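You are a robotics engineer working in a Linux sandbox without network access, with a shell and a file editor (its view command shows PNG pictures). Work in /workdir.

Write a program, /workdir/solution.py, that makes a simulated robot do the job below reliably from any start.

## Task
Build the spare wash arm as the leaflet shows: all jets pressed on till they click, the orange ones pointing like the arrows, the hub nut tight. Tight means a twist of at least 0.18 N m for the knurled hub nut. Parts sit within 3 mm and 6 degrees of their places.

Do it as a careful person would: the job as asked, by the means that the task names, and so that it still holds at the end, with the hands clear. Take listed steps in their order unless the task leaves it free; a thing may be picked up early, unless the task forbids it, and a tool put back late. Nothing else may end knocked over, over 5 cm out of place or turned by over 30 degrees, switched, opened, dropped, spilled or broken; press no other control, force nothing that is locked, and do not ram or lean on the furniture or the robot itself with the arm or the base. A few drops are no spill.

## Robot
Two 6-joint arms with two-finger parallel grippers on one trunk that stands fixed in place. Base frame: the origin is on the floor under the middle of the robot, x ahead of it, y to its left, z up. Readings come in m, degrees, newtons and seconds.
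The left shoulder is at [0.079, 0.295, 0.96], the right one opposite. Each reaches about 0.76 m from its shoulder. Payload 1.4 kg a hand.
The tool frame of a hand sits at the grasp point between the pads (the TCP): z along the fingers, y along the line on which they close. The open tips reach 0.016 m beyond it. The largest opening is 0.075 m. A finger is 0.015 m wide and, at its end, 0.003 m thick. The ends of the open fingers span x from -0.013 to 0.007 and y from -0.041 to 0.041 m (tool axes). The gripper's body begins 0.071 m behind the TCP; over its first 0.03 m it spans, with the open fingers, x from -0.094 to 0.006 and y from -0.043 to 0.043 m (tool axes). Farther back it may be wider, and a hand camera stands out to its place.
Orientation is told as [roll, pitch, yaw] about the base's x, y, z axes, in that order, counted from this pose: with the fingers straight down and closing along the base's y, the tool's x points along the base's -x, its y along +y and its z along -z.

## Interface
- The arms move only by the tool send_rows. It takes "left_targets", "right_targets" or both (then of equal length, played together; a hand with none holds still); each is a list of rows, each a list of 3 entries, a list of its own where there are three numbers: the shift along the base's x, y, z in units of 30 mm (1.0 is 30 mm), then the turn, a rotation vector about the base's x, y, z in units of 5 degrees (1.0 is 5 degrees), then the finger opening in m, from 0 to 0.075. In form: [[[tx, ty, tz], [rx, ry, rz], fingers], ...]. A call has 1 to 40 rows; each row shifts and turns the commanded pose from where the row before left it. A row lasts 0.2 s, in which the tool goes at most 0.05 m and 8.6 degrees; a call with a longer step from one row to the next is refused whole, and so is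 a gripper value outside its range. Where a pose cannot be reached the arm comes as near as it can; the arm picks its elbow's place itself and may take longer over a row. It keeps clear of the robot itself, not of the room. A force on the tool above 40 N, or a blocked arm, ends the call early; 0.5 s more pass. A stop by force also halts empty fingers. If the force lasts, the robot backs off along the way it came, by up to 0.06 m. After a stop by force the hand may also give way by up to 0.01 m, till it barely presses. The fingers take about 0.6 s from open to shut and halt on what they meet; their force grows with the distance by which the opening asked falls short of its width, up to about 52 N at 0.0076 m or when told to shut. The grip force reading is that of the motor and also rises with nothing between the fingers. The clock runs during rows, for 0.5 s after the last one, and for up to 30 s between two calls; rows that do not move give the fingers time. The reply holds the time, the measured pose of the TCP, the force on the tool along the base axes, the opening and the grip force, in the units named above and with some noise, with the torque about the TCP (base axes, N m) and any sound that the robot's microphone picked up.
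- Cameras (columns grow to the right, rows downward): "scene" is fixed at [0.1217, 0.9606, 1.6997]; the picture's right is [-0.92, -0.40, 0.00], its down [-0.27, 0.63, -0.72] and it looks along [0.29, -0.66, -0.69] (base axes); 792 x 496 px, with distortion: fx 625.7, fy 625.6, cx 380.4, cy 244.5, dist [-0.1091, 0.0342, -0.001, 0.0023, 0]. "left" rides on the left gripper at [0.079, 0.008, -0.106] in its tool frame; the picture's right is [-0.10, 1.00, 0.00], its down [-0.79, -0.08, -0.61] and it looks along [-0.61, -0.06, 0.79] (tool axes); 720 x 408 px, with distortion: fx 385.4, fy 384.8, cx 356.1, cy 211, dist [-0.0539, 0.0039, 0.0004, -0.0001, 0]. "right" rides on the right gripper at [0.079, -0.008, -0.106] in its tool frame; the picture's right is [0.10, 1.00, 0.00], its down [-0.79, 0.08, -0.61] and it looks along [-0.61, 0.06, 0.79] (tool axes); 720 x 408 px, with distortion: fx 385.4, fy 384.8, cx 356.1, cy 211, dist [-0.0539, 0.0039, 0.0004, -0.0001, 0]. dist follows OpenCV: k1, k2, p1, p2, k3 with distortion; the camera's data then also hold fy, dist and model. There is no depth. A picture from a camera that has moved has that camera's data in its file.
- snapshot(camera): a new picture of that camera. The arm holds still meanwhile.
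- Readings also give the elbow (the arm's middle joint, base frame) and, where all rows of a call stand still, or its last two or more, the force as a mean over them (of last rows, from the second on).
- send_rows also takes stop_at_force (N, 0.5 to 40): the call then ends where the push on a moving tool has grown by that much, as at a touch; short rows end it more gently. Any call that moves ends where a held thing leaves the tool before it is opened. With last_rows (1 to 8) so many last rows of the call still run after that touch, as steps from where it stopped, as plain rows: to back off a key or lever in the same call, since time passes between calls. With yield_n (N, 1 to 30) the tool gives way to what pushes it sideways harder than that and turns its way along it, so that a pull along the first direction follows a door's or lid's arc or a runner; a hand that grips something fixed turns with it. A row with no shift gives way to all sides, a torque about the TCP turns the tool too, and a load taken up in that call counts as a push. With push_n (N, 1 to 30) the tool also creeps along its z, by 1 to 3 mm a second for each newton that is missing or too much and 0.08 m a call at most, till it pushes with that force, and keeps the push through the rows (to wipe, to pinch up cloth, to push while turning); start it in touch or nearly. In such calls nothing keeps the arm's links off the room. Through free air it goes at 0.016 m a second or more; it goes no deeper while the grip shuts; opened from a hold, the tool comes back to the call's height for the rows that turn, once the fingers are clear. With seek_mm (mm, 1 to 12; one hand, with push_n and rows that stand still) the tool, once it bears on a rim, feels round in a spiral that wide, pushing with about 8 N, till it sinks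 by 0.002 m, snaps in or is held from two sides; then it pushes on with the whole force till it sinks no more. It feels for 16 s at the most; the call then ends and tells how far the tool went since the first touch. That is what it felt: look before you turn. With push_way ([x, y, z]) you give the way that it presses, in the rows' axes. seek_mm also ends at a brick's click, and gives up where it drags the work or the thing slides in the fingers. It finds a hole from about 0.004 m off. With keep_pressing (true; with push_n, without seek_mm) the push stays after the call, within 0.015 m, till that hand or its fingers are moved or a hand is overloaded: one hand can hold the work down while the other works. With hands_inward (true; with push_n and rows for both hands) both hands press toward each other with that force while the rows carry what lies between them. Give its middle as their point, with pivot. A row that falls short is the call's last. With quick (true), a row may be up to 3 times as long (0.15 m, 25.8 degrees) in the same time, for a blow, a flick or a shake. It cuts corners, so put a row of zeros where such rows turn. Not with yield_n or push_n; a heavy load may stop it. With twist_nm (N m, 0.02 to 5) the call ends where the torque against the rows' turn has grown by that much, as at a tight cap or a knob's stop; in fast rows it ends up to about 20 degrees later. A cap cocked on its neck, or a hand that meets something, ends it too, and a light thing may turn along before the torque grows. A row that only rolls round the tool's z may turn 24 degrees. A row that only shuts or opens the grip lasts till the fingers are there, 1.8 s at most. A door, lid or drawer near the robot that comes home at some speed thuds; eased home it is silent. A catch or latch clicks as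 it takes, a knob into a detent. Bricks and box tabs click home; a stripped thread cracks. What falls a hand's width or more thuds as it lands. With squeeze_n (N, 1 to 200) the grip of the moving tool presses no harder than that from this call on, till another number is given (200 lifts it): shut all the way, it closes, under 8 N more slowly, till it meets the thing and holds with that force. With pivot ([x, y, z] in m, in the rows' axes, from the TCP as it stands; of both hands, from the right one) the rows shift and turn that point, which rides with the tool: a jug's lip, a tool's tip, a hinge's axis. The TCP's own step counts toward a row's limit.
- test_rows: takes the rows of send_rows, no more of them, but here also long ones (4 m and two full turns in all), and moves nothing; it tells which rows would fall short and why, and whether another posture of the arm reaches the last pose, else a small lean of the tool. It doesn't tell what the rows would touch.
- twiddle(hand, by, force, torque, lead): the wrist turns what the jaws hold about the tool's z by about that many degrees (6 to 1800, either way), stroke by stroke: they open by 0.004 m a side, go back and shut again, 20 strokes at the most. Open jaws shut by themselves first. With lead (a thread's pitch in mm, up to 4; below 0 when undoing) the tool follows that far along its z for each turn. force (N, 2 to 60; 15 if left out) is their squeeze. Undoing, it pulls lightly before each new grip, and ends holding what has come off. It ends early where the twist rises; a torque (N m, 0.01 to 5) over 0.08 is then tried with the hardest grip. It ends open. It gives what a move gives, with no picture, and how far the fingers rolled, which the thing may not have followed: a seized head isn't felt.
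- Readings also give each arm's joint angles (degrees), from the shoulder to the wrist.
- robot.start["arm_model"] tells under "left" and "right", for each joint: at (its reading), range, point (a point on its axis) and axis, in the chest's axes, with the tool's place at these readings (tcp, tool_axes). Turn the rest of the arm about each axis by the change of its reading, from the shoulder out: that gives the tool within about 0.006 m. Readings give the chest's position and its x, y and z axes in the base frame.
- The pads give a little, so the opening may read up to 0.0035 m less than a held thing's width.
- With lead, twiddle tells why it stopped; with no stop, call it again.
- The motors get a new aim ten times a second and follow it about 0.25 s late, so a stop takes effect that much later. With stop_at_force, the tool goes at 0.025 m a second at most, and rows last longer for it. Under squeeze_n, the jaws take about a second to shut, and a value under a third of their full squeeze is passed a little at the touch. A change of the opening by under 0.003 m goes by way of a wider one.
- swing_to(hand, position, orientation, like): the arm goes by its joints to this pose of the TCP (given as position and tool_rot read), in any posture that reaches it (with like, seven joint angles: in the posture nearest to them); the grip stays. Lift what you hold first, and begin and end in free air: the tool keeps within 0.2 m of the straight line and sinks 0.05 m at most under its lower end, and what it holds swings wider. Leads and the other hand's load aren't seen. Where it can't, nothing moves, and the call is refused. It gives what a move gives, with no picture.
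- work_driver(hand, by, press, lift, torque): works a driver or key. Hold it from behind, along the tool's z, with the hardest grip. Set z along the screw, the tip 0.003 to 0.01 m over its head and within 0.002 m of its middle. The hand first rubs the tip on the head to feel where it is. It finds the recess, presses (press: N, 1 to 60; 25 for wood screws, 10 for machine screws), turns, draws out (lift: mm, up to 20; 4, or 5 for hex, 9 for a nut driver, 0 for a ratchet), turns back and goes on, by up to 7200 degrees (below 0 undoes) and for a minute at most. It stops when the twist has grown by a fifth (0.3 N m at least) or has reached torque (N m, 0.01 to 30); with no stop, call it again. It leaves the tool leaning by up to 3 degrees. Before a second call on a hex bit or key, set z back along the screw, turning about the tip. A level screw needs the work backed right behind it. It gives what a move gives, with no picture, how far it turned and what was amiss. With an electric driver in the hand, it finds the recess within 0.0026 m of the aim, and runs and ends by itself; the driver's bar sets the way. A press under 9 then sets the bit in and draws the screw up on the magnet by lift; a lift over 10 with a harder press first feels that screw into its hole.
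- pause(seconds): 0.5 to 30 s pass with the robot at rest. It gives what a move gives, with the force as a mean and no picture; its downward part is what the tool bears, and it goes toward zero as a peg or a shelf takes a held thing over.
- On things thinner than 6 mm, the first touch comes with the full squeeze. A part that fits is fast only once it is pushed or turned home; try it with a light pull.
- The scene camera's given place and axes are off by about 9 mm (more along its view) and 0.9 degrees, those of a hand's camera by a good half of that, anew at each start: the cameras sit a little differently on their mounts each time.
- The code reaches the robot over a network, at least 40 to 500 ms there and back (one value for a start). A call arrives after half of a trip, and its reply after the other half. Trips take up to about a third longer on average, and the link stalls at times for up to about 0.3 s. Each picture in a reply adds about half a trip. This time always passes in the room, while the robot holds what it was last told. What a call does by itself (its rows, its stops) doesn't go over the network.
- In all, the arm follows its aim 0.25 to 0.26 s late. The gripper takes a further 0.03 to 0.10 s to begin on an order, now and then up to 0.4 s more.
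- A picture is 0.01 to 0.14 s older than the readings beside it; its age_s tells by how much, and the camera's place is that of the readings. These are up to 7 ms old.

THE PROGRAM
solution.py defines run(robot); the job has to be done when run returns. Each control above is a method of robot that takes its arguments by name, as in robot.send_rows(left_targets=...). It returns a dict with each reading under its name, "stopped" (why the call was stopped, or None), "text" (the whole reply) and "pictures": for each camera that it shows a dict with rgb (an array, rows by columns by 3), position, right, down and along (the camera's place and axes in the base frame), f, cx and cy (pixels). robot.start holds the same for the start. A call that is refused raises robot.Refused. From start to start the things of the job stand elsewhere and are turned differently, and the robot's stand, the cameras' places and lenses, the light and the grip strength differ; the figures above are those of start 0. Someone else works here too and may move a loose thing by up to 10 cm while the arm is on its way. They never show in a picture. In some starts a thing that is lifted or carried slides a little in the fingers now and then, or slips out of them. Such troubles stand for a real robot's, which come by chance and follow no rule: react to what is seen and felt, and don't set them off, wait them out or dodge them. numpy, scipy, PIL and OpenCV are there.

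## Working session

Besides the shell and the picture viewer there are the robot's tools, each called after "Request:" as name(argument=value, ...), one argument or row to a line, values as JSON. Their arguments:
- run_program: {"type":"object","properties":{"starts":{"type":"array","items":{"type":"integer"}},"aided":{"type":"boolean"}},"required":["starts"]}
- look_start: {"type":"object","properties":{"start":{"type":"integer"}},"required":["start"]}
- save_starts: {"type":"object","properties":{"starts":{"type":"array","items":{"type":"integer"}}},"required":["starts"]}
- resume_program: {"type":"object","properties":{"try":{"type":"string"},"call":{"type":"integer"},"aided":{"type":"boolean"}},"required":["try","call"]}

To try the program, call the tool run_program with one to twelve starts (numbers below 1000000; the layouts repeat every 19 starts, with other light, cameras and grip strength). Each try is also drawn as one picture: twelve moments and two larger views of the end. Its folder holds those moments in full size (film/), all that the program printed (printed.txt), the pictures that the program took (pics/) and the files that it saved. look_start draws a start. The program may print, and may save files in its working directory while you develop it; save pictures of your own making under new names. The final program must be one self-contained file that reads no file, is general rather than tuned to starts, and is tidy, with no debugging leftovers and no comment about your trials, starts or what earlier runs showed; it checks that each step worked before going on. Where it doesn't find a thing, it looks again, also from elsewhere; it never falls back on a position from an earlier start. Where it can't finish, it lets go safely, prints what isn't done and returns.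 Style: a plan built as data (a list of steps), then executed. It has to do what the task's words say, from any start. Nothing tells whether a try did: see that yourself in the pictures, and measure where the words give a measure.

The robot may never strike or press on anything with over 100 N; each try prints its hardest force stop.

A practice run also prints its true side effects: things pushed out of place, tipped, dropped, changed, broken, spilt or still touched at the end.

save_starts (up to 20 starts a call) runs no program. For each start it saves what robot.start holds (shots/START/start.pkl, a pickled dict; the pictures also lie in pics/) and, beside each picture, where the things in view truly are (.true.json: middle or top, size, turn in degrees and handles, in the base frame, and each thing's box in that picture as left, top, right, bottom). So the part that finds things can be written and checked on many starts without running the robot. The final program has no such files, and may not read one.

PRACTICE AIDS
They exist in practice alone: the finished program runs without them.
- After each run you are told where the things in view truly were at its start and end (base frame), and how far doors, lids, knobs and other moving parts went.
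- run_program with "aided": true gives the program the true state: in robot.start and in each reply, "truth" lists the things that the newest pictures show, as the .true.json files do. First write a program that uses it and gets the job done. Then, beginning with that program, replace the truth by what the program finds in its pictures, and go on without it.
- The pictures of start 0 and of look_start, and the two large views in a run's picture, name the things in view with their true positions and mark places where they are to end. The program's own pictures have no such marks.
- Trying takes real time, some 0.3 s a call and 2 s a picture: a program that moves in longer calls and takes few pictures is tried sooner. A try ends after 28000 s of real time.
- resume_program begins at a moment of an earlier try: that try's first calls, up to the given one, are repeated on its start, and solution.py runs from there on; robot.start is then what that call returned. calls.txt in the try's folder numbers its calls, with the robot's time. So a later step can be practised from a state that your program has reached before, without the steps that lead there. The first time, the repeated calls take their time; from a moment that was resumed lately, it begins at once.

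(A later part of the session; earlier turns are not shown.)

View /tmp/a.png

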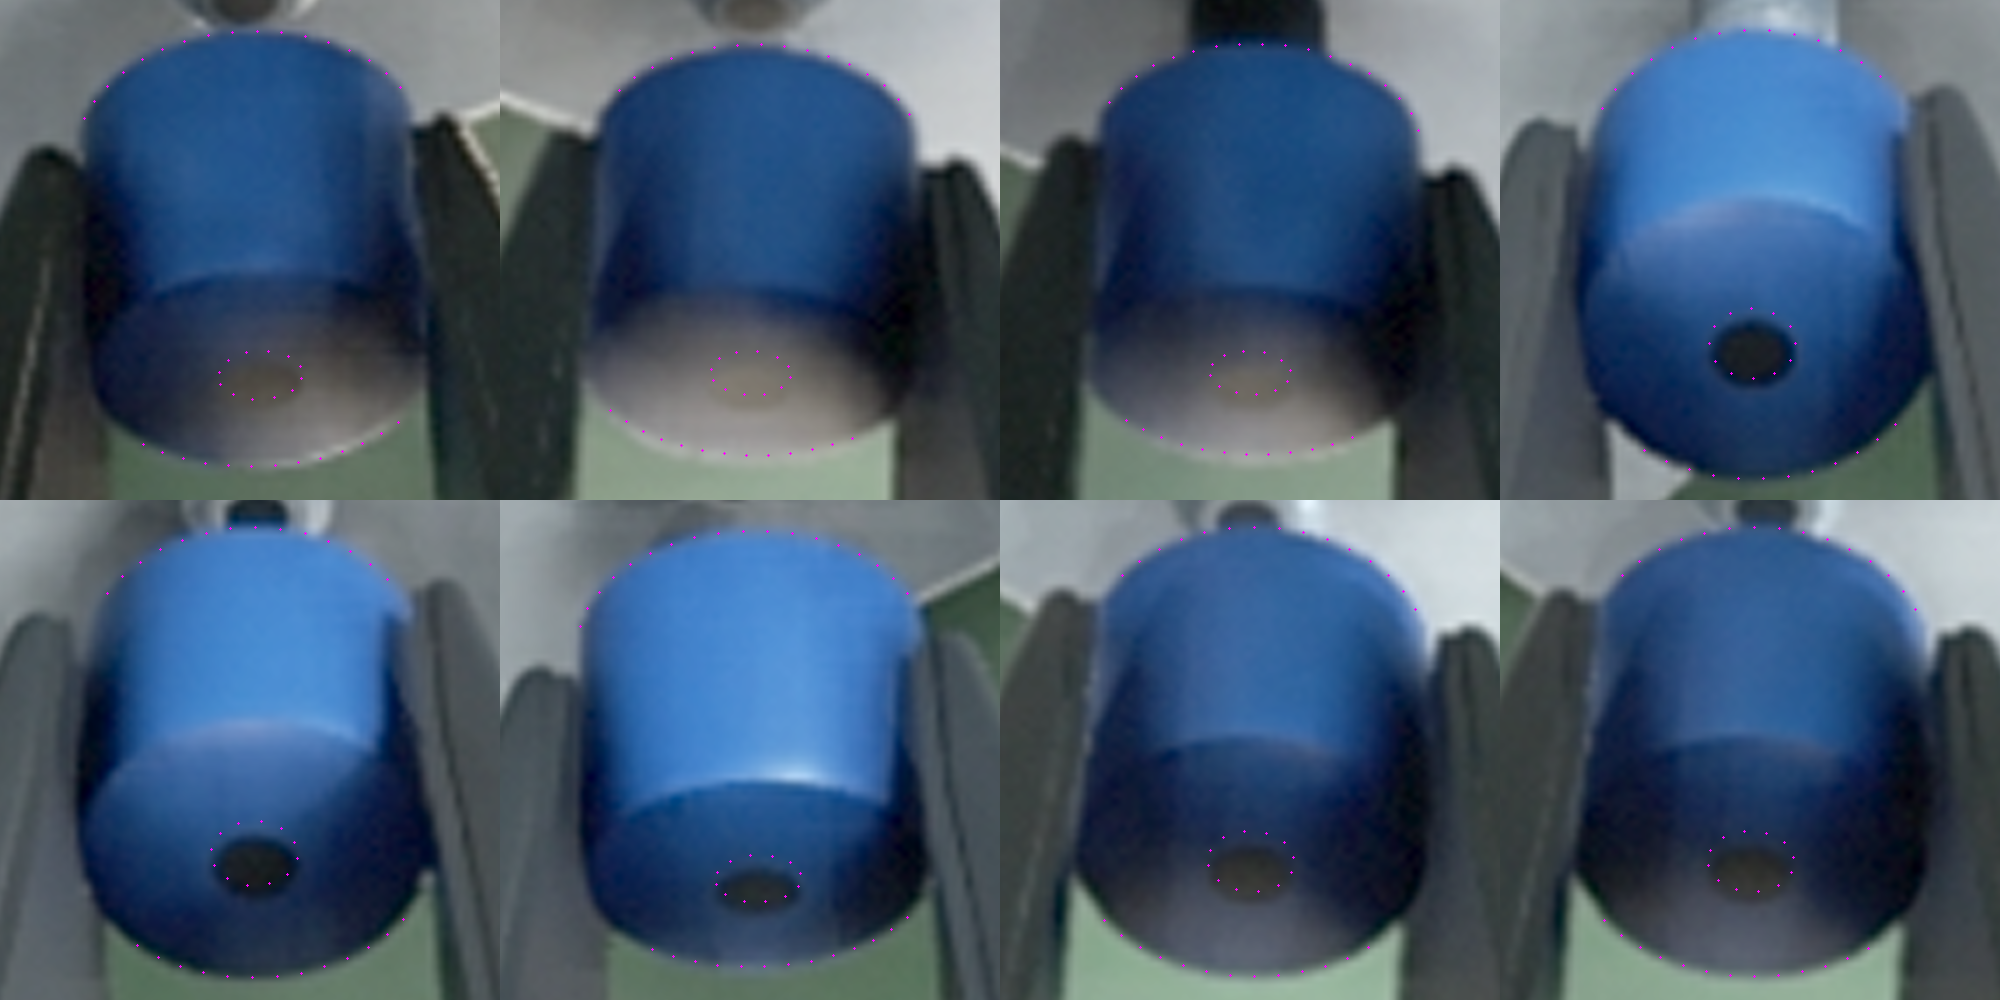

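```bash
cd /workdir/dev; wc -l p*.py; ls; ls ../runs
```

```text
    87 p1_base.py
   270 p2_edges.py
   162 p3_shapes.py
    42 p3_shapes0.py
    79 p4_arm.py
    94 p5_belief.py
   170 p6_hand.py
   130 p6a_parts.py
   203 p7_bench.py
   127 p8_ways.py
   206 p8a_choices.py
   443 p9_skills.py
    52 p9a_main.py
  2065 total
__pycache__
bed.py
data.py
exp.py
geo.py
harness.py
kin.py
lib.py
load.py
mont.py
options.py
p1_base.py
p2_edges.py
p3_shapes.py
p3_shapes0.py
p4_arm.py
p5_belief.py
p6_hand.py
p6a_parts.py
p7_bench.py
p8_ways.py
p8a_choices.py
p9_skills.py
p9a_main.py
sub.py
survey_collect.py
t1.py
t10.py
t11.py
t12.py
t13.py
t14.py
t15.py
t16.py
t17.py
t18.py
t19.py
t2.py
t20.py
t21.py
t22.py
t23.py
t24.py
t25.py
t26.py
t27.py
t28.py
t29.py
t3.py
t30.py
t31.py
t32.py
t4.py
t5.py
t6.py
t7.py
t8.py
t9.py
t9b.py
002_start0
003_start4
004_start15
004_start4
004_start9
005_start23
005_start4
006_start4
006_start6
007_start30
007_start35
008_start35
009_start100
009_start102
009_start103
009_start105
009_start107
009_start109
009_start95
009_start96
009_start97
009_start98
010_start4
011_start4
012_start6
013_start6
014_start6
015_start6
016_start4
017_start4
018_start1
018_start11
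018_start3
018_start4
```

```bash
cd /workdir/dev; cat p1_base.py p2_edges.py p3_shapes.py
```

```text
from collections import namedtuple
from functools import lru_cache, partial

import cv2
import numpy as np

UP = np.array([0.0, 0.0, 1.0])
DICE = np.random.default_rng(0)


# ---------------------------------------------------------------- poses (4 x 4, metres, radians)

def rot(vector):
    return cv2.Rodrigues(np.asarray(vector, float))[0]


def rot_vector(matrix):
    axis = np.array([matrix[2, 1] - matrix[1, 2], matrix[0, 2] - matrix[2, 0], matrix[1, 0] - matrix[0, 1]]) / 2
    sine, cosine = np.linalg.norm(axis), (np.trace(matrix) - 1) / 2
    if sine < 1e-9:
        return axis if cosine > 0 else cv2.Rodrigues(np.ascontiguousarray(matrix))[0].ravel()
    return axis / sine * np.arctan2(sine, cosine)


def pose(position=(0, 0, 0), matrix=None):
    result = np.eye(4)
    result[:3, 3] = position
    if matrix is not None:
        result[:3, :3] = matrix
    return result


def flat_pose(x, y, z, yaw):
    return pose((x, y, z), rot((0, 0, yaw)))


def inv(frame):
    return pose(-frame[:3, :3].T @ frame[:3, 3], frame[:3, :3].T)


def apply(frame, points):
    return np.asarray(points, float) @ frame[:3, :3].T + frame[:3, 3]


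def nudge(step):
    """The pose for six numbers: a shift and a rotation vector."""
    return pose(step[:3], rot(step[3:]))


def gap(a, b):
    """The six numbers with a @ nudge(gap) == b."""
    between = inv(a) @ b
    return np.r_[between[:3, 3], rot_vector(between[:3, :3])]


def carry_spread(frame):
    """Maps a small step told in the outer axes of a frame to the same step in its own axes."""
    back = inv(frame)
    result = np.zeros((6, 6))
    result[:3, :3] = result[3:, 3:] = back[:3, :3]
    result[:3, 3:] = np.cross(back[:3, 3], back[:3, :3].T).T
    return result


def shifted(frame, shift):
    return pose(frame[:3, 3] + shift, frame[:3, :3])


def yaw_of(frame):
    return np.arctan2(frame[1, 0], frame[0, 0])


def lean_of(frame):
    return np.arccos(np.clip(frame[2, 2], -1, 1))


def wrap(angle):
    return (angle + np.pi) % (2 * np.pi) - np.pi


def unit(vectors):
    return vectors / np.maximum(np.linalg.norm(vectors, axis=-1, keepdims=True), 1e-12)


def spread(shift, turn_degrees):
    """A covariance from standard deviations in metres and degrees (one number, or three, each)."""
    return np.diag(np.r_[np.ones(3) * shift, np.ones(3) * np.radians(turn_degrees)] ** 2)


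# ---------------------------------------------------------------- fitting outlines to pictures

# Mixes of red, green and blue, and of their logarithms, that are higher on a thing than on whatever lies around it.
TONES = {
    "blue": (-0.5, -0.5, 1.0, 0, 0, 0), "orange": (1.0, -0.7, -0.7, 0, 0, 0), "red": (1.0, -1.2, 0.0, 0, 0, 0),
    "yellow": (0.4, 0.6, -1.3, 0, 0, 0), "white": (-0.2, 0.1, 1.0, 0, 0, 0), "black": (0, -0.07, 0, 0, -50, 50),
    "grey": (0.0, -0.6, 1.2, 0, 0, 0), "green": (-1.0, 0.7, 0.0, 0, 0, 0), "dark": (-0.33, -0.34, -0.33, 0, 0, 0),
}
TONE_NAMES = list(TONES)
TONE_MIX = np.array(list(TONES.values()), np.float32)
# How much a contrast of any kind counts too, for things that may be lighter or darker than their surroundings.
ANY_CONTRAST = np.array([{"black": 0.7, "blue": 0.4, "orange": 0.4, "white": 0.3, "dark": 0, "yellow": 0}.get(name, 0.2) for name in TONES], np.float32)


def channels(colours):
    return np.concatenate([colours, np.log(np.maximum(colours, 0) + 12)], axis=-1)


def edge(points, outward, tangents, tone, weight=1.0):
    """Outline samples as rows: point, a direction out of the thing, tangent, tone, weight."""
    rows = np.empty((len(points), 11))
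    rows[:, :3], rows[:, 3:6], rows[:, 6:9] = points, outward, tangents
    rows[:, 9], rows[:, 10] = TONE_NAMES.index(tone), weight
    return rows


def moved_edges(rows, frame):
    rows = rows.copy()
    rows[:, :3] = apply(frame, rows[:, :3])
    rows[:, 3:6] = rows[:, 3:6] @ frame[:3, :3].T
    rows[:, 6:9] = rows[:, 6:9] @ frame[:3, :3].T
    return rows


def circle(radius, count, x=0.0):
    angles = (np.arange(count) + 0.5) * 2 * np.pi / count
    normals = np.c_[np.cos(angles), np.sin(angles), np.zeros(count)]
    return normals * radius + (x, 0, 0), normals


def polygon(corners, step, margin=0.0):
    """Points and outward normals along the sides of a counter-clockwise polygon."""
    corners = np.c_[corners, np.zeros(len(corners))]
    points, normals = [], []
    for a, b in zip(corners, np.roll(corners, -1, axis=0)):
        length = np.linalg.norm(b - a)
        count = max(1, int(round((length - 2 * margin) / step)))
        along = margin + (np.arange(count) + 0.5) / count * (length - 2 * margin)
        points.append(a + np.outer(along / length, b - a))
        normals.append(np.tile(np.cross((b - a) / length, UP), (count, 1)))
    return np.vstack(points), np.vstack(normals)


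def flat_edges(shape, height, tone, weight=1.0):
    points, normals = shape
    return edge(points + UP * height, normals, np.cross(UP, normals), tone, weight)


def prism_edges(shape, low, high, bevel, eye, tone, foot_weight=1.0):
    """The silhouette of an upright prism with rounded rims, without its upright sides."""
    points, normals = shape
    sight = eye - points - UP * (low + high) / 2
    facing, above = np.sum(sight * normals, axis=1), sight[:, 2]
    outward = unit(normals * np.abs(above)[:, None] - np.outer(facing * np.sign(above), UP))
    rim = np.where(outward[:, 2] > 0, high - bevel, low + bevel)
    weight = np.where(outward[:, 2] > 0, 1.0, foot_weight)
    return edge(points + bevel * (outward - normals) + np.outer(rim, UP), outward, np.cross(UP, normals), tone, weight)


def flank_edges(radius, low, high, eye, tone, x=0.0, weight=1.0):
    """The two straight sides of an upright cylinder."""
    sight = eye[:2] - (x, 0)
    distance = np.linalg.norm(sight)
    if distance < 1.5 * radius:
        return np.empty((0, 11))
    heights = np.linspace(low, high, max(2, int((high - low) / 0.002)))
    rows = []
    for side in (-1, 1):
        angle = np.arctan2(sight[1], sight[0]) + side * np.arccos(radius / distance)
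        normal = np.array([np.cos(angle), np.sin(angle), 0])
        rows.append(edge(normal * radius + (x, 0, 0) + np.outer(heights, UP), normal, UP, tone, weight))
    return np.vstack(rows)


def hidden(points, eye, x, radius, low, high):
    """Which points lie behind an upright cylinder, as seen from the eye."""
    ray = eye - points
    ray[:, 2] = np.where(np.abs(ray[:, 2]) < 1e-9, 1e-9, ray[:, 2])
    ends = np.sort(np.c_[low - points[:, 2], high - points[:, 2]] / ray[:, 2:], axis=1)
    first, last = np.maximum(ends[:, 0], 0), np.minimum(ends[:, 1], 1)
    start = points[:, :2] - (x, 0)
    nearest = np.clip(-np.sum(start * ray[:, :2], axis=1) / (np.sum(ray[:, :2] ** 2, axis=1) + 1e-12), first, last)
    return (last > first) & (np.linalg.norm(start + nearest[:, None] * ray[:, :2], axis=1) < radius)


class Picture:
    """A picture with its lens. Points are told in the camera's axes: right, down, along."""

    def __init__(self, data):
        self.rgb = np.asarray(data["rgb"], np.float32)
        self.size = np.array(self.rgb.shape[1::-1])
        self.focal = np.array([data["f"], data.get("fy", data["f"])], float)
        self.centre = np.array([data["cx"], data["cy"]], float)
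        self.dist = np.array(data.get("dist", np.zeros(5)), float)
        axes = np.array([data["right"], data["down"], data["along"]], float).T
        self.told = pose(data["position"], rot(rot_vector(axes)))
        self.camera = self.told
        self.clear = np.ones(self.rgb.shape[:2], np.uint8)
        self.smooth = cv2.GaussianBlur(self.rgb, (0, 0), 0.6)

    def project(self, points):
        x, y = (points[:, :2] / np.maximum(points[:, 2:], 1e-3)).T
        k1, k2, p1, p2 = self.dist[:4]
        r2 = np.minimum(x * x + y * y, 2.0)
        gain = 1 + k1 * r2 + k2 * r2 * r2
        bent = np.c_[x * gain + 2 * p1 * x * y + p2 * (r2 + 2 * x * x), y * gain + p1 * (r2 + 2 * y * y) + 2 * p2 * x * y]
        return np.clip(bent * self.focal + self.centre, -4000, 4000)

    def rays(self, pixels):
        lens = np.array([[self.focal[0], 0, self.centre[0]], [0, self.focal[1], self.centre[1]], [0, 0, 1]])
        flat = cv2.undistortPoints(np.asarray(pixels, float).reshape(-1, 1, 2), lens, self.dist).reshape(-1, 2)
        return np.c_[flat, np.ones(len(flat))]

    def shows(self, pixels, border=3):
        inside = np.all((pixels >= border) & (pixels <= self.size - 1 - border), axis=1)
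        column, row = np.clip(np.rint(pixels), 0, self.size - 1).astype(int).T
        return inside & (self.clear[row, column] > 0)

    def cover(self, points, margin=3):
        """Leaves out what lies behind the hull of these points."""
        hull = cv2.convexHull(np.rint(self.project(points)).astype(np.int32))
        cv2.fillConvexPoly(self.clear, hull, 0)
        cv2.polylines(self.clear, [hull], True, 0, 2 * margin + 1)

    def colours(self, pixels):
        pixels = np.asarray(pixels, np.float32)
        flat = pixels.reshape(len(pixels), -1, 2)
        found = cv2.remap(self.smooth, flat[..., 0], flat[..., 1], cv2.INTER_LINEAR, borderMode=cv2.BORDER_REPLICATE)
        return found.reshape(pixels.shape[:-1] + (3,))

    def outline(self, model, place, everything=False):
        """A model's samples at a place (in the camera's axes), with their pixels and outward normals."""
        rows = model(inv(place)[:3, 3])
        seen = moved_edges(rows, place)
        pixels = self.project(seen[:, :3])
        along = self.project(seen[:, :3] + 1e-4 * seen[:, 6:9]) - pixels
        normals = unit(along[:, ::-1] * (1, -1))
        normals *= np.sign(np.sum(normals * (self.project(seen[:, :3] + 1e-4 * seen[:, 3:6]) - pixels), axis=1))[:, None]
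        keep = (seen[:, 2] > 0.03) & (everything | self.shows(pixels))
        return rows[keep], pixels[keep], normals[keep]

    def steps(self, rows, pixels, normals, reach):
        """How steeply each sample's tone falls along its normal, every half pixel."""
        offsets = np.arange(-2 * reach - 2, 2 * reach + 3) / 2
        line = pixels[:, None] + offsets[None, :, None] * normals[:, None]
        beside = normals[:, None, ::-1] * (1, -1)
        colours = sum(self.colours(line + k * beside) for k in (-1, 0, 1)) / 3
        tones = rows[:, 9].astype(int)
        tone = np.einsum("nkc,nc->nk", channels(colours), TONE_MIX[tones])
        contrast = np.linalg.norm(colours[:, :-2] - colours[:, 2:], axis=-1)
        return offsets[1:-1], tone[:, :-2] - tone[:, 2:] + ANY_CONTRAST[tones, None] * contrast

    def find_edges(self, rows, pixels, normals, reach):
        """For each sample the offset of the likeliest edge near it, and that edge's steepness."""
        offsets, steep = self.steps(rows, pixels, normals, reach)
        middle = steep[:, 1:-1]
        peaks = (middle >= steep[:, :-2]) & (middle > steep[:, 2:]) & (middle > 2)
        liking = np.where(peaks, np.sqrt(np.abs(middle)) * np.exp(-0.7 * (offsets[1:-1] / reach) ** 2), 0)
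        best, each = liking.argmax(axis=1) + 1, np.arange(len(rows))
        a, b, c = (steep[each, best + k] for k in (-1, 0, 1))
        fine = np.clip(0.25 * (a - c) / np.minimum(a - 2 * b + c, -1e-6), -0.25, 0.25)
        return offsets[best] + fine, np.where(peaks.any(axis=1), b, 0)

    def pixel_slopes(self, rows, normals, place):
        """How far each sample moves along its normal for a small step of the model."""
        seen = apply(place, rows[:, :3])
        base = self.project(seen)
        slope = np.stack([np.sum((self.project(seen + 1e-5 * axis) - base) * normals, axis=1) / 1e-5
                          for axis in place[:3, :3].T], axis=1)
        return np.c_[slope, np.cross(rows[:, :3], slope)]


# A model's place in the camera's axes; how firmly the picture tells it and which way the picture still tugs at it;
# the share of its outline that was found, how much outline was in view, and how far it is from where it was expected.
Fit = namedtuple("Fit", "place information tug support count strain", defaults=(None, None, 0.0, 0, 0.0))


def fit_outline(picture, model, place, expected, covariance, reaches=(6, 4, 3, 2, 2)):
    """Draws a model onto the picture's edges, held to the expected place by its covariance."""
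    stiffness = np.linalg.inv(covariance)
    for reach in reaches:
        rows, pixels, normals = picture.outline(model, place)
        if len(rows) < 8:
            return Fit(place)
        offsets, steep = picture.find_edges(rows, pixels, normals, reach)
        slopes = picture.pixel_slopes(rows, normals, place)
        trust = rows[:, 10] * np.clip(steep / 12, 0, 1)
        pull, step = gap(expected, place), np.zeros(6)
        for scale in (0.8, 0.5, 0.35, 0.3):
            weights = trust / (1 + ((offsets - slopes @ step) / (scale * reach)) ** 2) ** 2
            information = slopes.T @ (slopes * weights[:, None])
            step = np.linalg.solve(information + stiffness, slopes.T @ (weights * offsets) - stiffness @ pull)
        place = place @ nudge(step)
    misses, pull = offsets - slopes @ step, gap(expected, place)
    support = np.average(np.clip(steep / 6, 0, 1) * np.exp(-misses ** 2 / 1.5), weights=rows[:, 10])
    return Fit(place, information, slopes.T @ (weights * misses), support, len(rows), np.sqrt(pull @ stiffness @ pull))


def slide_outline(picture, model, places, reach, shrink=2):
    """Slides each place's outline over the picture; gives the best match of each, best first."""
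    outlines = [picture.outline(model, place, everything=True) for place in places]
    every = np.vstack([pixels for _, pixels, _ in outlines] + [np.empty((0, 2))])
    low = np.clip(every.min(axis=0, initial=4000) - reach - 4, 0, picture.size).astype(int)
    size = (np.clip(every.max(axis=0, initial=-4000) + reach + 4, 0, picture.size).astype(int) - low) // shrink
    if size.min() < 4:
        return []
    window = np.s_[low[1]:low[1] + shrink * size[1], low[0]:low[0] + shrink * size[0]]
    small = channels(cv2.resize(picture.smooth[window], tuple(size), interpolation=cv2.INTER_AREA))
    clear = picture.clear[window][::shrink, ::shrink]
    span, found = int(np.ceil(reach / shrink)), []

    @lru_cache(maxsize=None)
    def gradient(tone):
        across, down = (-cv2.Sobel(small @ TONE_MIX[tone], cv2.CV_32F, *order) / 8 for order in ((1, 0), (0, 1)))
        length = np.hypot(across, down) + 1e-6
        return across / length, down / length, clear * length ** 2 / (length ** 2 + 30)

    @lru_cache(maxsize=None)
    def response(tone, sector):
        across, down, strength = gradient(tone)
        agree = np.clip(across * np.cos(sector * np.pi / 8) + down * np.sin(sector * np.pi / 8), 0, 1) ** 6 * strength
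        return np.pad(cv2.GaussianBlur(agree.astype(np.float32), (0, 0), 0.8), 2 * span + 1)

    for place, (rows, pixels, normals) in zip(places, outlines):
        cells = np.rint((pixels - low + 0.5) / shrink - 0.5).astype(int) + span + 1
        keep = np.flatnonzero(np.all((cells >= 0) & (cells <= size + 2 * span), axis=1))
        if len(keep) < 8:
            continue
        stride = len(keep) // 260 + 1
        sectors = np.rint(np.arctan2(normals[:, 1], normals[:, 0]) * 8 / np.pi).astype(int) % 16
        total = np.zeros((2 * span + 1,) * 2, np.float32)
        for i in keep[::stride]:
            column, row = cells[i]
            total += rows[i, 10] * response(int(rows[i, 9]), int(sectors[i]))[row:row + 2 * span + 1, column:column + 2 * span + 1]
        _, score, _, best = cv2.minMaxLoc(total)
        middle = np.median(np.clip(pixels[keep], 0, picture.size), axis=0)
        was, now = unit(picture.rays([middle, middle + (np.array(best) - span) * shrink]))
        found.append((score * stride / rows[:, 10].sum() ** 0.5, pose(matrix=rot(np.cross(was, now))) @ place, place))
    return [item[1:] for item in sorted(found, key=lambda item: -item[0])]


def seek_outline(picture, model, expected, covariance):
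    """The best fit of a model that may lie well off its expected place."""
    rows, pixels, normals = picture.outline(model, expected, everything=True)
    if len(rows) < 8:
        return Fit(expected)
    slopes = picture.pixel_slopes(rows, normals, expected)
    doubt = np.sqrt(np.percentile(np.sum(slopes @ covariance * slopes, axis=1), 70))
    starts = [expected]
    if doubt > 2.5:
        steps = DICE.multivariate_normal(np.zeros(6), covariance, int(min(3 * doubt - 7, 150)))
        guesses = [expected] + [expected @ nudge(step) for step in steps]
        slid = slide_outline(picture, model, guesses, min(3 * doubt, 90), 2 if doubt < 15 else 3)
        starts += [place for place, _ in slid[:1 + int(min(doubt / 6, 4))]]
    fits = [fit_outline(picture, model, start, expected, covariance) for start in starts]
    if doubt > 4 and max(fit.support for fit in fits) < 0.9:
        fits += [fit_outline(picture, model, fit.place, expected, covariance, (14, 10, 7, 5, 3, 2, 2)) for fit in fits]
    return max(fits, key=lambda fit: fit.support ** 2 * fit.count / (1 + (fit.strain / 4) ** 4))


# ---------------------------------------------------------------- the things and their outlines

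# Each kind of loose part: outer radius, height, radius of its bore, rounding of its rims, tone.
Kind = namedtuple("Kind", "name radius height bore bevel tone")
ROUND_JET = Kind("round jet", 0.0095, 0.016, 0.0, 0.0012, "blue")
DRIVE_JET = Kind("drive jet", 0.0095, 0.016, 0.0, 0.0012, "orange")
SLIP_RING = Kind("slip ring", 0.020, 0.008, 0.0125, 0.0005, "white")
COLLAR = Kind("bearing collar", 0.026, 0.012, 0.0125, 0.0005, "black")
SEAL = Kind("hub seal", 0.0185, 0.008, 0.0125, 0.0015, "red")
NUT = Kind("hub nut", 0.0206, 0.016, 0.0125, 0.0005, "yellow")
STOCK = {NUT: 1, COLLAR: 1, SEAL: 1, SLIP_RING: 1, ROUND_JET: 4, DRIVE_JET: 2}
JET_DOT, JET_SOCKET = 0.0022, 0.0055
NOZZLE_LOW, NOZZLE_HIGH = np.array([0.006, -0.0045, 0.008]), np.array([0.0198, 0.0045, 0.0151])

# The wash arm's own axes: x along it, z up, the origin under its hub.
DECK, PEG_TOP, HUB_TOP = 0.016, 0.024, 0.060
PEG_RADIUS, HUB_RADIUS = 0.005, 0.012
INNER_PEGS, OUTER_PEGS, ARROW_X = (-0.118, -0.065, 0.065, 0.118), (-0.175, 0.175), 0.149
WASH_CORNERS = np.array([(0.2, -0.015), (0.2, 0.015), (0, 0.033), (-0.2, 0.015), (-0.2, -0.015), (0, -0.033)])
ARROW = np.array([(3.0, -11.2), (3.0, 1.7), (7.5, 1.7), (0, 12.1), (-7.5, 1.7), (-3.0, 1.7), (-3.0, -11.2)]) / 1000

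# The board's own axes: x along it, the origin in the middle of its top.
BOARD_HALF, BOARD_THICKNESS = np.array([0.28, 0.18]), 0.008
BOARD_CORNERS = BOARD_HALF * [(1, -1), (1, 1), (-1, 1), (-1, -1)]
TABLE_HEIGHT = 0.75  # a common one; the pictures tell the true height

# A finger in the tool's axes, y counted outward from its pad: its outer front edge, its pad's rim, its back and its root.
FINGER_OUTER = np.array([(5.4, 3.1, 16), (6.6, 7.3, -12.8), (6.6, 18.6, -40), (7, 25, -58)]) / 1000
FINGER_PAD = np.array([(5.4, 0.4, 16), (-6, 0.4, 16), (-20, 0.4, 0), (-37, 0.4, -28), (-58, 0.4, -58)]) / 1000
FINGER_BACK = np.array([(-6, 3.1, 16), (-20, 5.5, 0), (-37, 13, -28), (-58, 25, -58)]) / 1000
FINGER_ROOT = np.array([(x, y, z) for x in (9, -60) for y in (-45, 27) for z in (-59, -75)]) / 1000
TIP, WIDEST = 0.016, 0.075

WASH_OUTLINE = polygon(WASH_CORNERS, 0.004, margin=0.008)
BOARD_OUTLINE = polygon(BOARD_CORNERS, 0.008, margin=0.004)
NOZZLE_OUTLINE = polygon([(NOZZLE_LOW[0], NOZZLE_LOW[1]), (NOZZLE_HIGH[0], NOZZLE_LOW[1]),
                          (NOZZLE_HIGH[0], NOZZLE_HIGH[1]), (NOZZLE_LOW[0], NOZZLE_HIGH[1])], 0.001, margin=0.0007)
SLOT = pose((0.02, 0, 0.0115), rot((0, np.pi / 2, 0)))
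SLOT_EDGES = moved_edges(flat_edges(polygon(np.array([(1, -3), (1, 3), (-1, 3), (-1, -3)]) / 1000, 0.0005, 0.0003), 0, "dark"), SLOT)


def ground(board, points, margin=0.0):
    """The height of the board or the table under some points."""
    on_board = np.all(np.abs(apply(inv(board), points)[..., :2]) < BOARD_HALF + margin, axis=-1)
    return board[2, 3] - np.where(on_board, 0, BOARD_THICKNESS)


def blade_width(along):
    """Half the wash arm's width at a place along it."""
    return 0.033 - 0.09 * np.abs(along)


def finger_points(points, side, opening):
    return points * (1, side, 1) + (0, side * opening / 2, 0)


def finger_edges(opening):
    rows = []
    for side in (-1, 1):
        outer, pad = finger_points(FINGER_OUTER, side, opening), finger_points(FINGER_PAD, side, opening)
        lines = [(a, b, (0, side, 0)) for a, b in zip(outer[:2], outer[1:3])]
        lines += [(a, b, (0, -side, 0)) for a, b in zip(pad[:3], pad[1:4])]
        for a, b, outward in lines:
            share = np.linspace(0, 1, int(np.linalg.norm(b - a) / 0.0018) + 2)[1:-1]
            rows.append(edge(a + np.outer(share, b - a), outward, unit(b - a), "dark"))
        rows.append(edge(pad[0] + np.outer((0.4, 0.5, 0.6), outer[0] - pad[0]), UP, (0, 1, 0), "dark", 3))
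    return np.vstack(rows)


def finger_hulls(opening):
    """Groups of points whose hulls cover the fingers."""
    tip = np.vstack([FINGER_OUTER[:2], FINGER_PAD[:3], FINGER_BACK[:2]])
    shank = np.vstack([FINGER_OUTER[1:], FINGER_PAD[2:], FINGER_BACK[1:]])
    return [finger_points(points, side, opening) for side in (-1, 1) for points in (tip, shank, FINGER_ROOT)]


def crosses_nozzle(points, eye):
    ray = eye - points
    ends = (np.array([NOZZLE_LOW - 0.0006, NOZZLE_HIGH + 0.0006])[:, None] - points) / np.where(np.abs(ray) < 1e-9, 1e-9, ray)
    return ends.min(axis=0).max(axis=1) < ends.max(axis=0).min(axis=1)


def nozzle_edges(eye):
    rows = [prism_edges(NOZZLE_OUTLINE, NOZZLE_LOW[2], NOZZLE_HIGH[2], 0.0007, eye, "orange")]
    for side in (-1, 1):
        corner = np.array([NOZZLE_HIGH[0], side * NOZZLE_HIGH[1], 0])
        if (eye[0] > corner[0]) != (side * eye[1] > NOZZLE_HIGH[1]):
            heights = np.linspace(NOZZLE_LOW[2] + 0.001, NOZZLE_HIGH[2] - 0.001, 5)
            rows.append(edge(corner - (0.0003, side * 0.0003, 0) + np.outer(heights, UP), (1, side, 0), UP, "orange"))
    rows = np.vstack(rows)
    behind = rows[:, :3] + 0.05 * unit(rows[:, :3] - eye)
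    rows = rows[~hidden(behind, eye, 0, DRIVE_JET.radius + 0.0006, -0.0006, DRIVE_JET.height + 0.0006)]
    return np.vstack([rows, SLOT_EDGES]) if unit(eye - SLOT[:3, 3])[0] > 0.4 else rows


def bore_edges(kind, eye):
    """The rims of a ring's bore, as far as they stand against what is seen through it."""
    points, normals = circle(kind.bore, 40)
    rows = prism_edges((points, -normals), 0, kind.height, kind.bevel / 2, eye, kind.tone)
    ray = eye - rows[:, :3]
    other_end = np.where(rows[:, 2] > kind.height / 2, 0, kind.height)
    crossing = rows[:, :2] + ray[:, :2] * ((other_end - rows[:, 2]) / np.where(ray[:, 2] == 0, 1e-9, ray[:, 2]))[:, None]
    rows[(rows[:, 2] > kind.height / 2) != (eye[2] > 0), 10] = 0.3
    return rows[np.linalg.norm(crossing, axis=1) < kind.bore - 0.0005]


def part_edges(kind, eye):
    """A part's outline in its own axes: z up, the origin in the middle of its foot, a nozzle along x."""
    shape = circle(kind.radius, 64 if kind.bore else 44)
    rows = np.vstack([prism_edges(shape, 0, kind.height, kind.bevel, eye, kind.tone),
                      flank_edges(kind.radius, 0.002, kind.height - 0.002, eye, kind.tone)])
    if kind.bore:
        return np.vstack([rows, bore_edges(kind, eye)])
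    if kind is DRIVE_JET:
        rows = np.vstack([rows[~crosses_nozzle(rows[:, :3], eye)], nozzle_edges(eye)])
    rise = unit(eye - UP * kind.height / 2)[2]
    if rise > 0.3 and kind is ROUND_JET:
        rows = np.vstack([rows, flat_edges(circle(JET_DOT, 12), kind.height, "dark")])
    if rise < -0.3:
        rows = np.vstack([rows, flat_edges(circle(JET_SOCKET, 16), 0, "dark")])
    return rows


def board_edges(eye):
    return prism_edges(BOARD_OUTLINE, -BOARD_THICKNESS, 0, 0.0005, eye, "green")


def arrow_heading(x, sense):
    """The way that the arrow near x points, as a yaw in the wash arm's axes."""
    return -np.sign(x) * sense * np.pi / 2


def part_hull(kind):
    return np.vstack([circle(kind.radius, 16)[0] + UP * z for z in (0, kind.height)] +
                     [NOZZLE_OUTLINE[0][::3] + UP * z for z in (NOZZLE_LOW[2], NOZZLE_HIGH[2]) if kind is DRIVE_JET])


def wash_hulls(mounted):
    """Groups of points whose hulls cover the wash arm and the parts on it."""
    blade = np.vstack([np.c_[WASH_CORNERS, np.full(6, z)] for z in (0, DECK)])
    hub = np.vstack([circle(HUB_RADIUS, 12)[0] + UP * z for z in (0, HUB_TOP)])
    return [blade, hub] + [apply(seat, part_hull(kind)) for kind, seat in mounted]


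def wash_edges(eye, sense, mounted):
    """The wash arm's outline with the parts on it, given as (kind, pose in the wash arm's axes)."""
    rows = [prism_edges(WASH_OUTLINE, 0, DECK, 0.003, eye, "grey", 0.3), flat_edges(circle(0.0078, 28), HUB_TOP, "dark")]
    rows += [flat_edges(circle(0.0017, 10, x), PEG_TOP, "dark") for x in INNER_PEGS + OUTER_PEGS]
    for x in (-ARROW_X, ARROW_X):
        arrow = flat_edges(polygon(ARROW, 0.002, margin=0.0008), DECK, "orange")
        rows.append(moved_edges(arrow, flat_pose(x, 0, 0, arrow_heading(x, sense) - np.pi / 2)))
    rows += [moved_edges(part_edges(kind, apply(inv(seat), eye)), seat) for kind, seat in mounted if not kind.bore]
    rows = np.vstack(rows)
    blockers = [(0, HUB_RADIUS, DECK, HUB_TOP)] + [(x, PEG_RADIUS, DECK, PEG_TOP) for x in INNER_PEGS + OUTER_PEGS]
    blockers += [(seat[0, 3], kind.radius, seat[2, 3], seat[2, 3] + kind.height) for kind, seat in mounted]
    lifted = rows[:, :3] + 0.001 * unit(eye - rows[:, :3])
    for x, radius, low, high in blockers:
        keep = ~hidden(lifted, eye, x, radius - 0.0004, low + 0.0004, high - 0.0004)
        rows, lifted = rows[keep], lifted[keep]
    return rows
```

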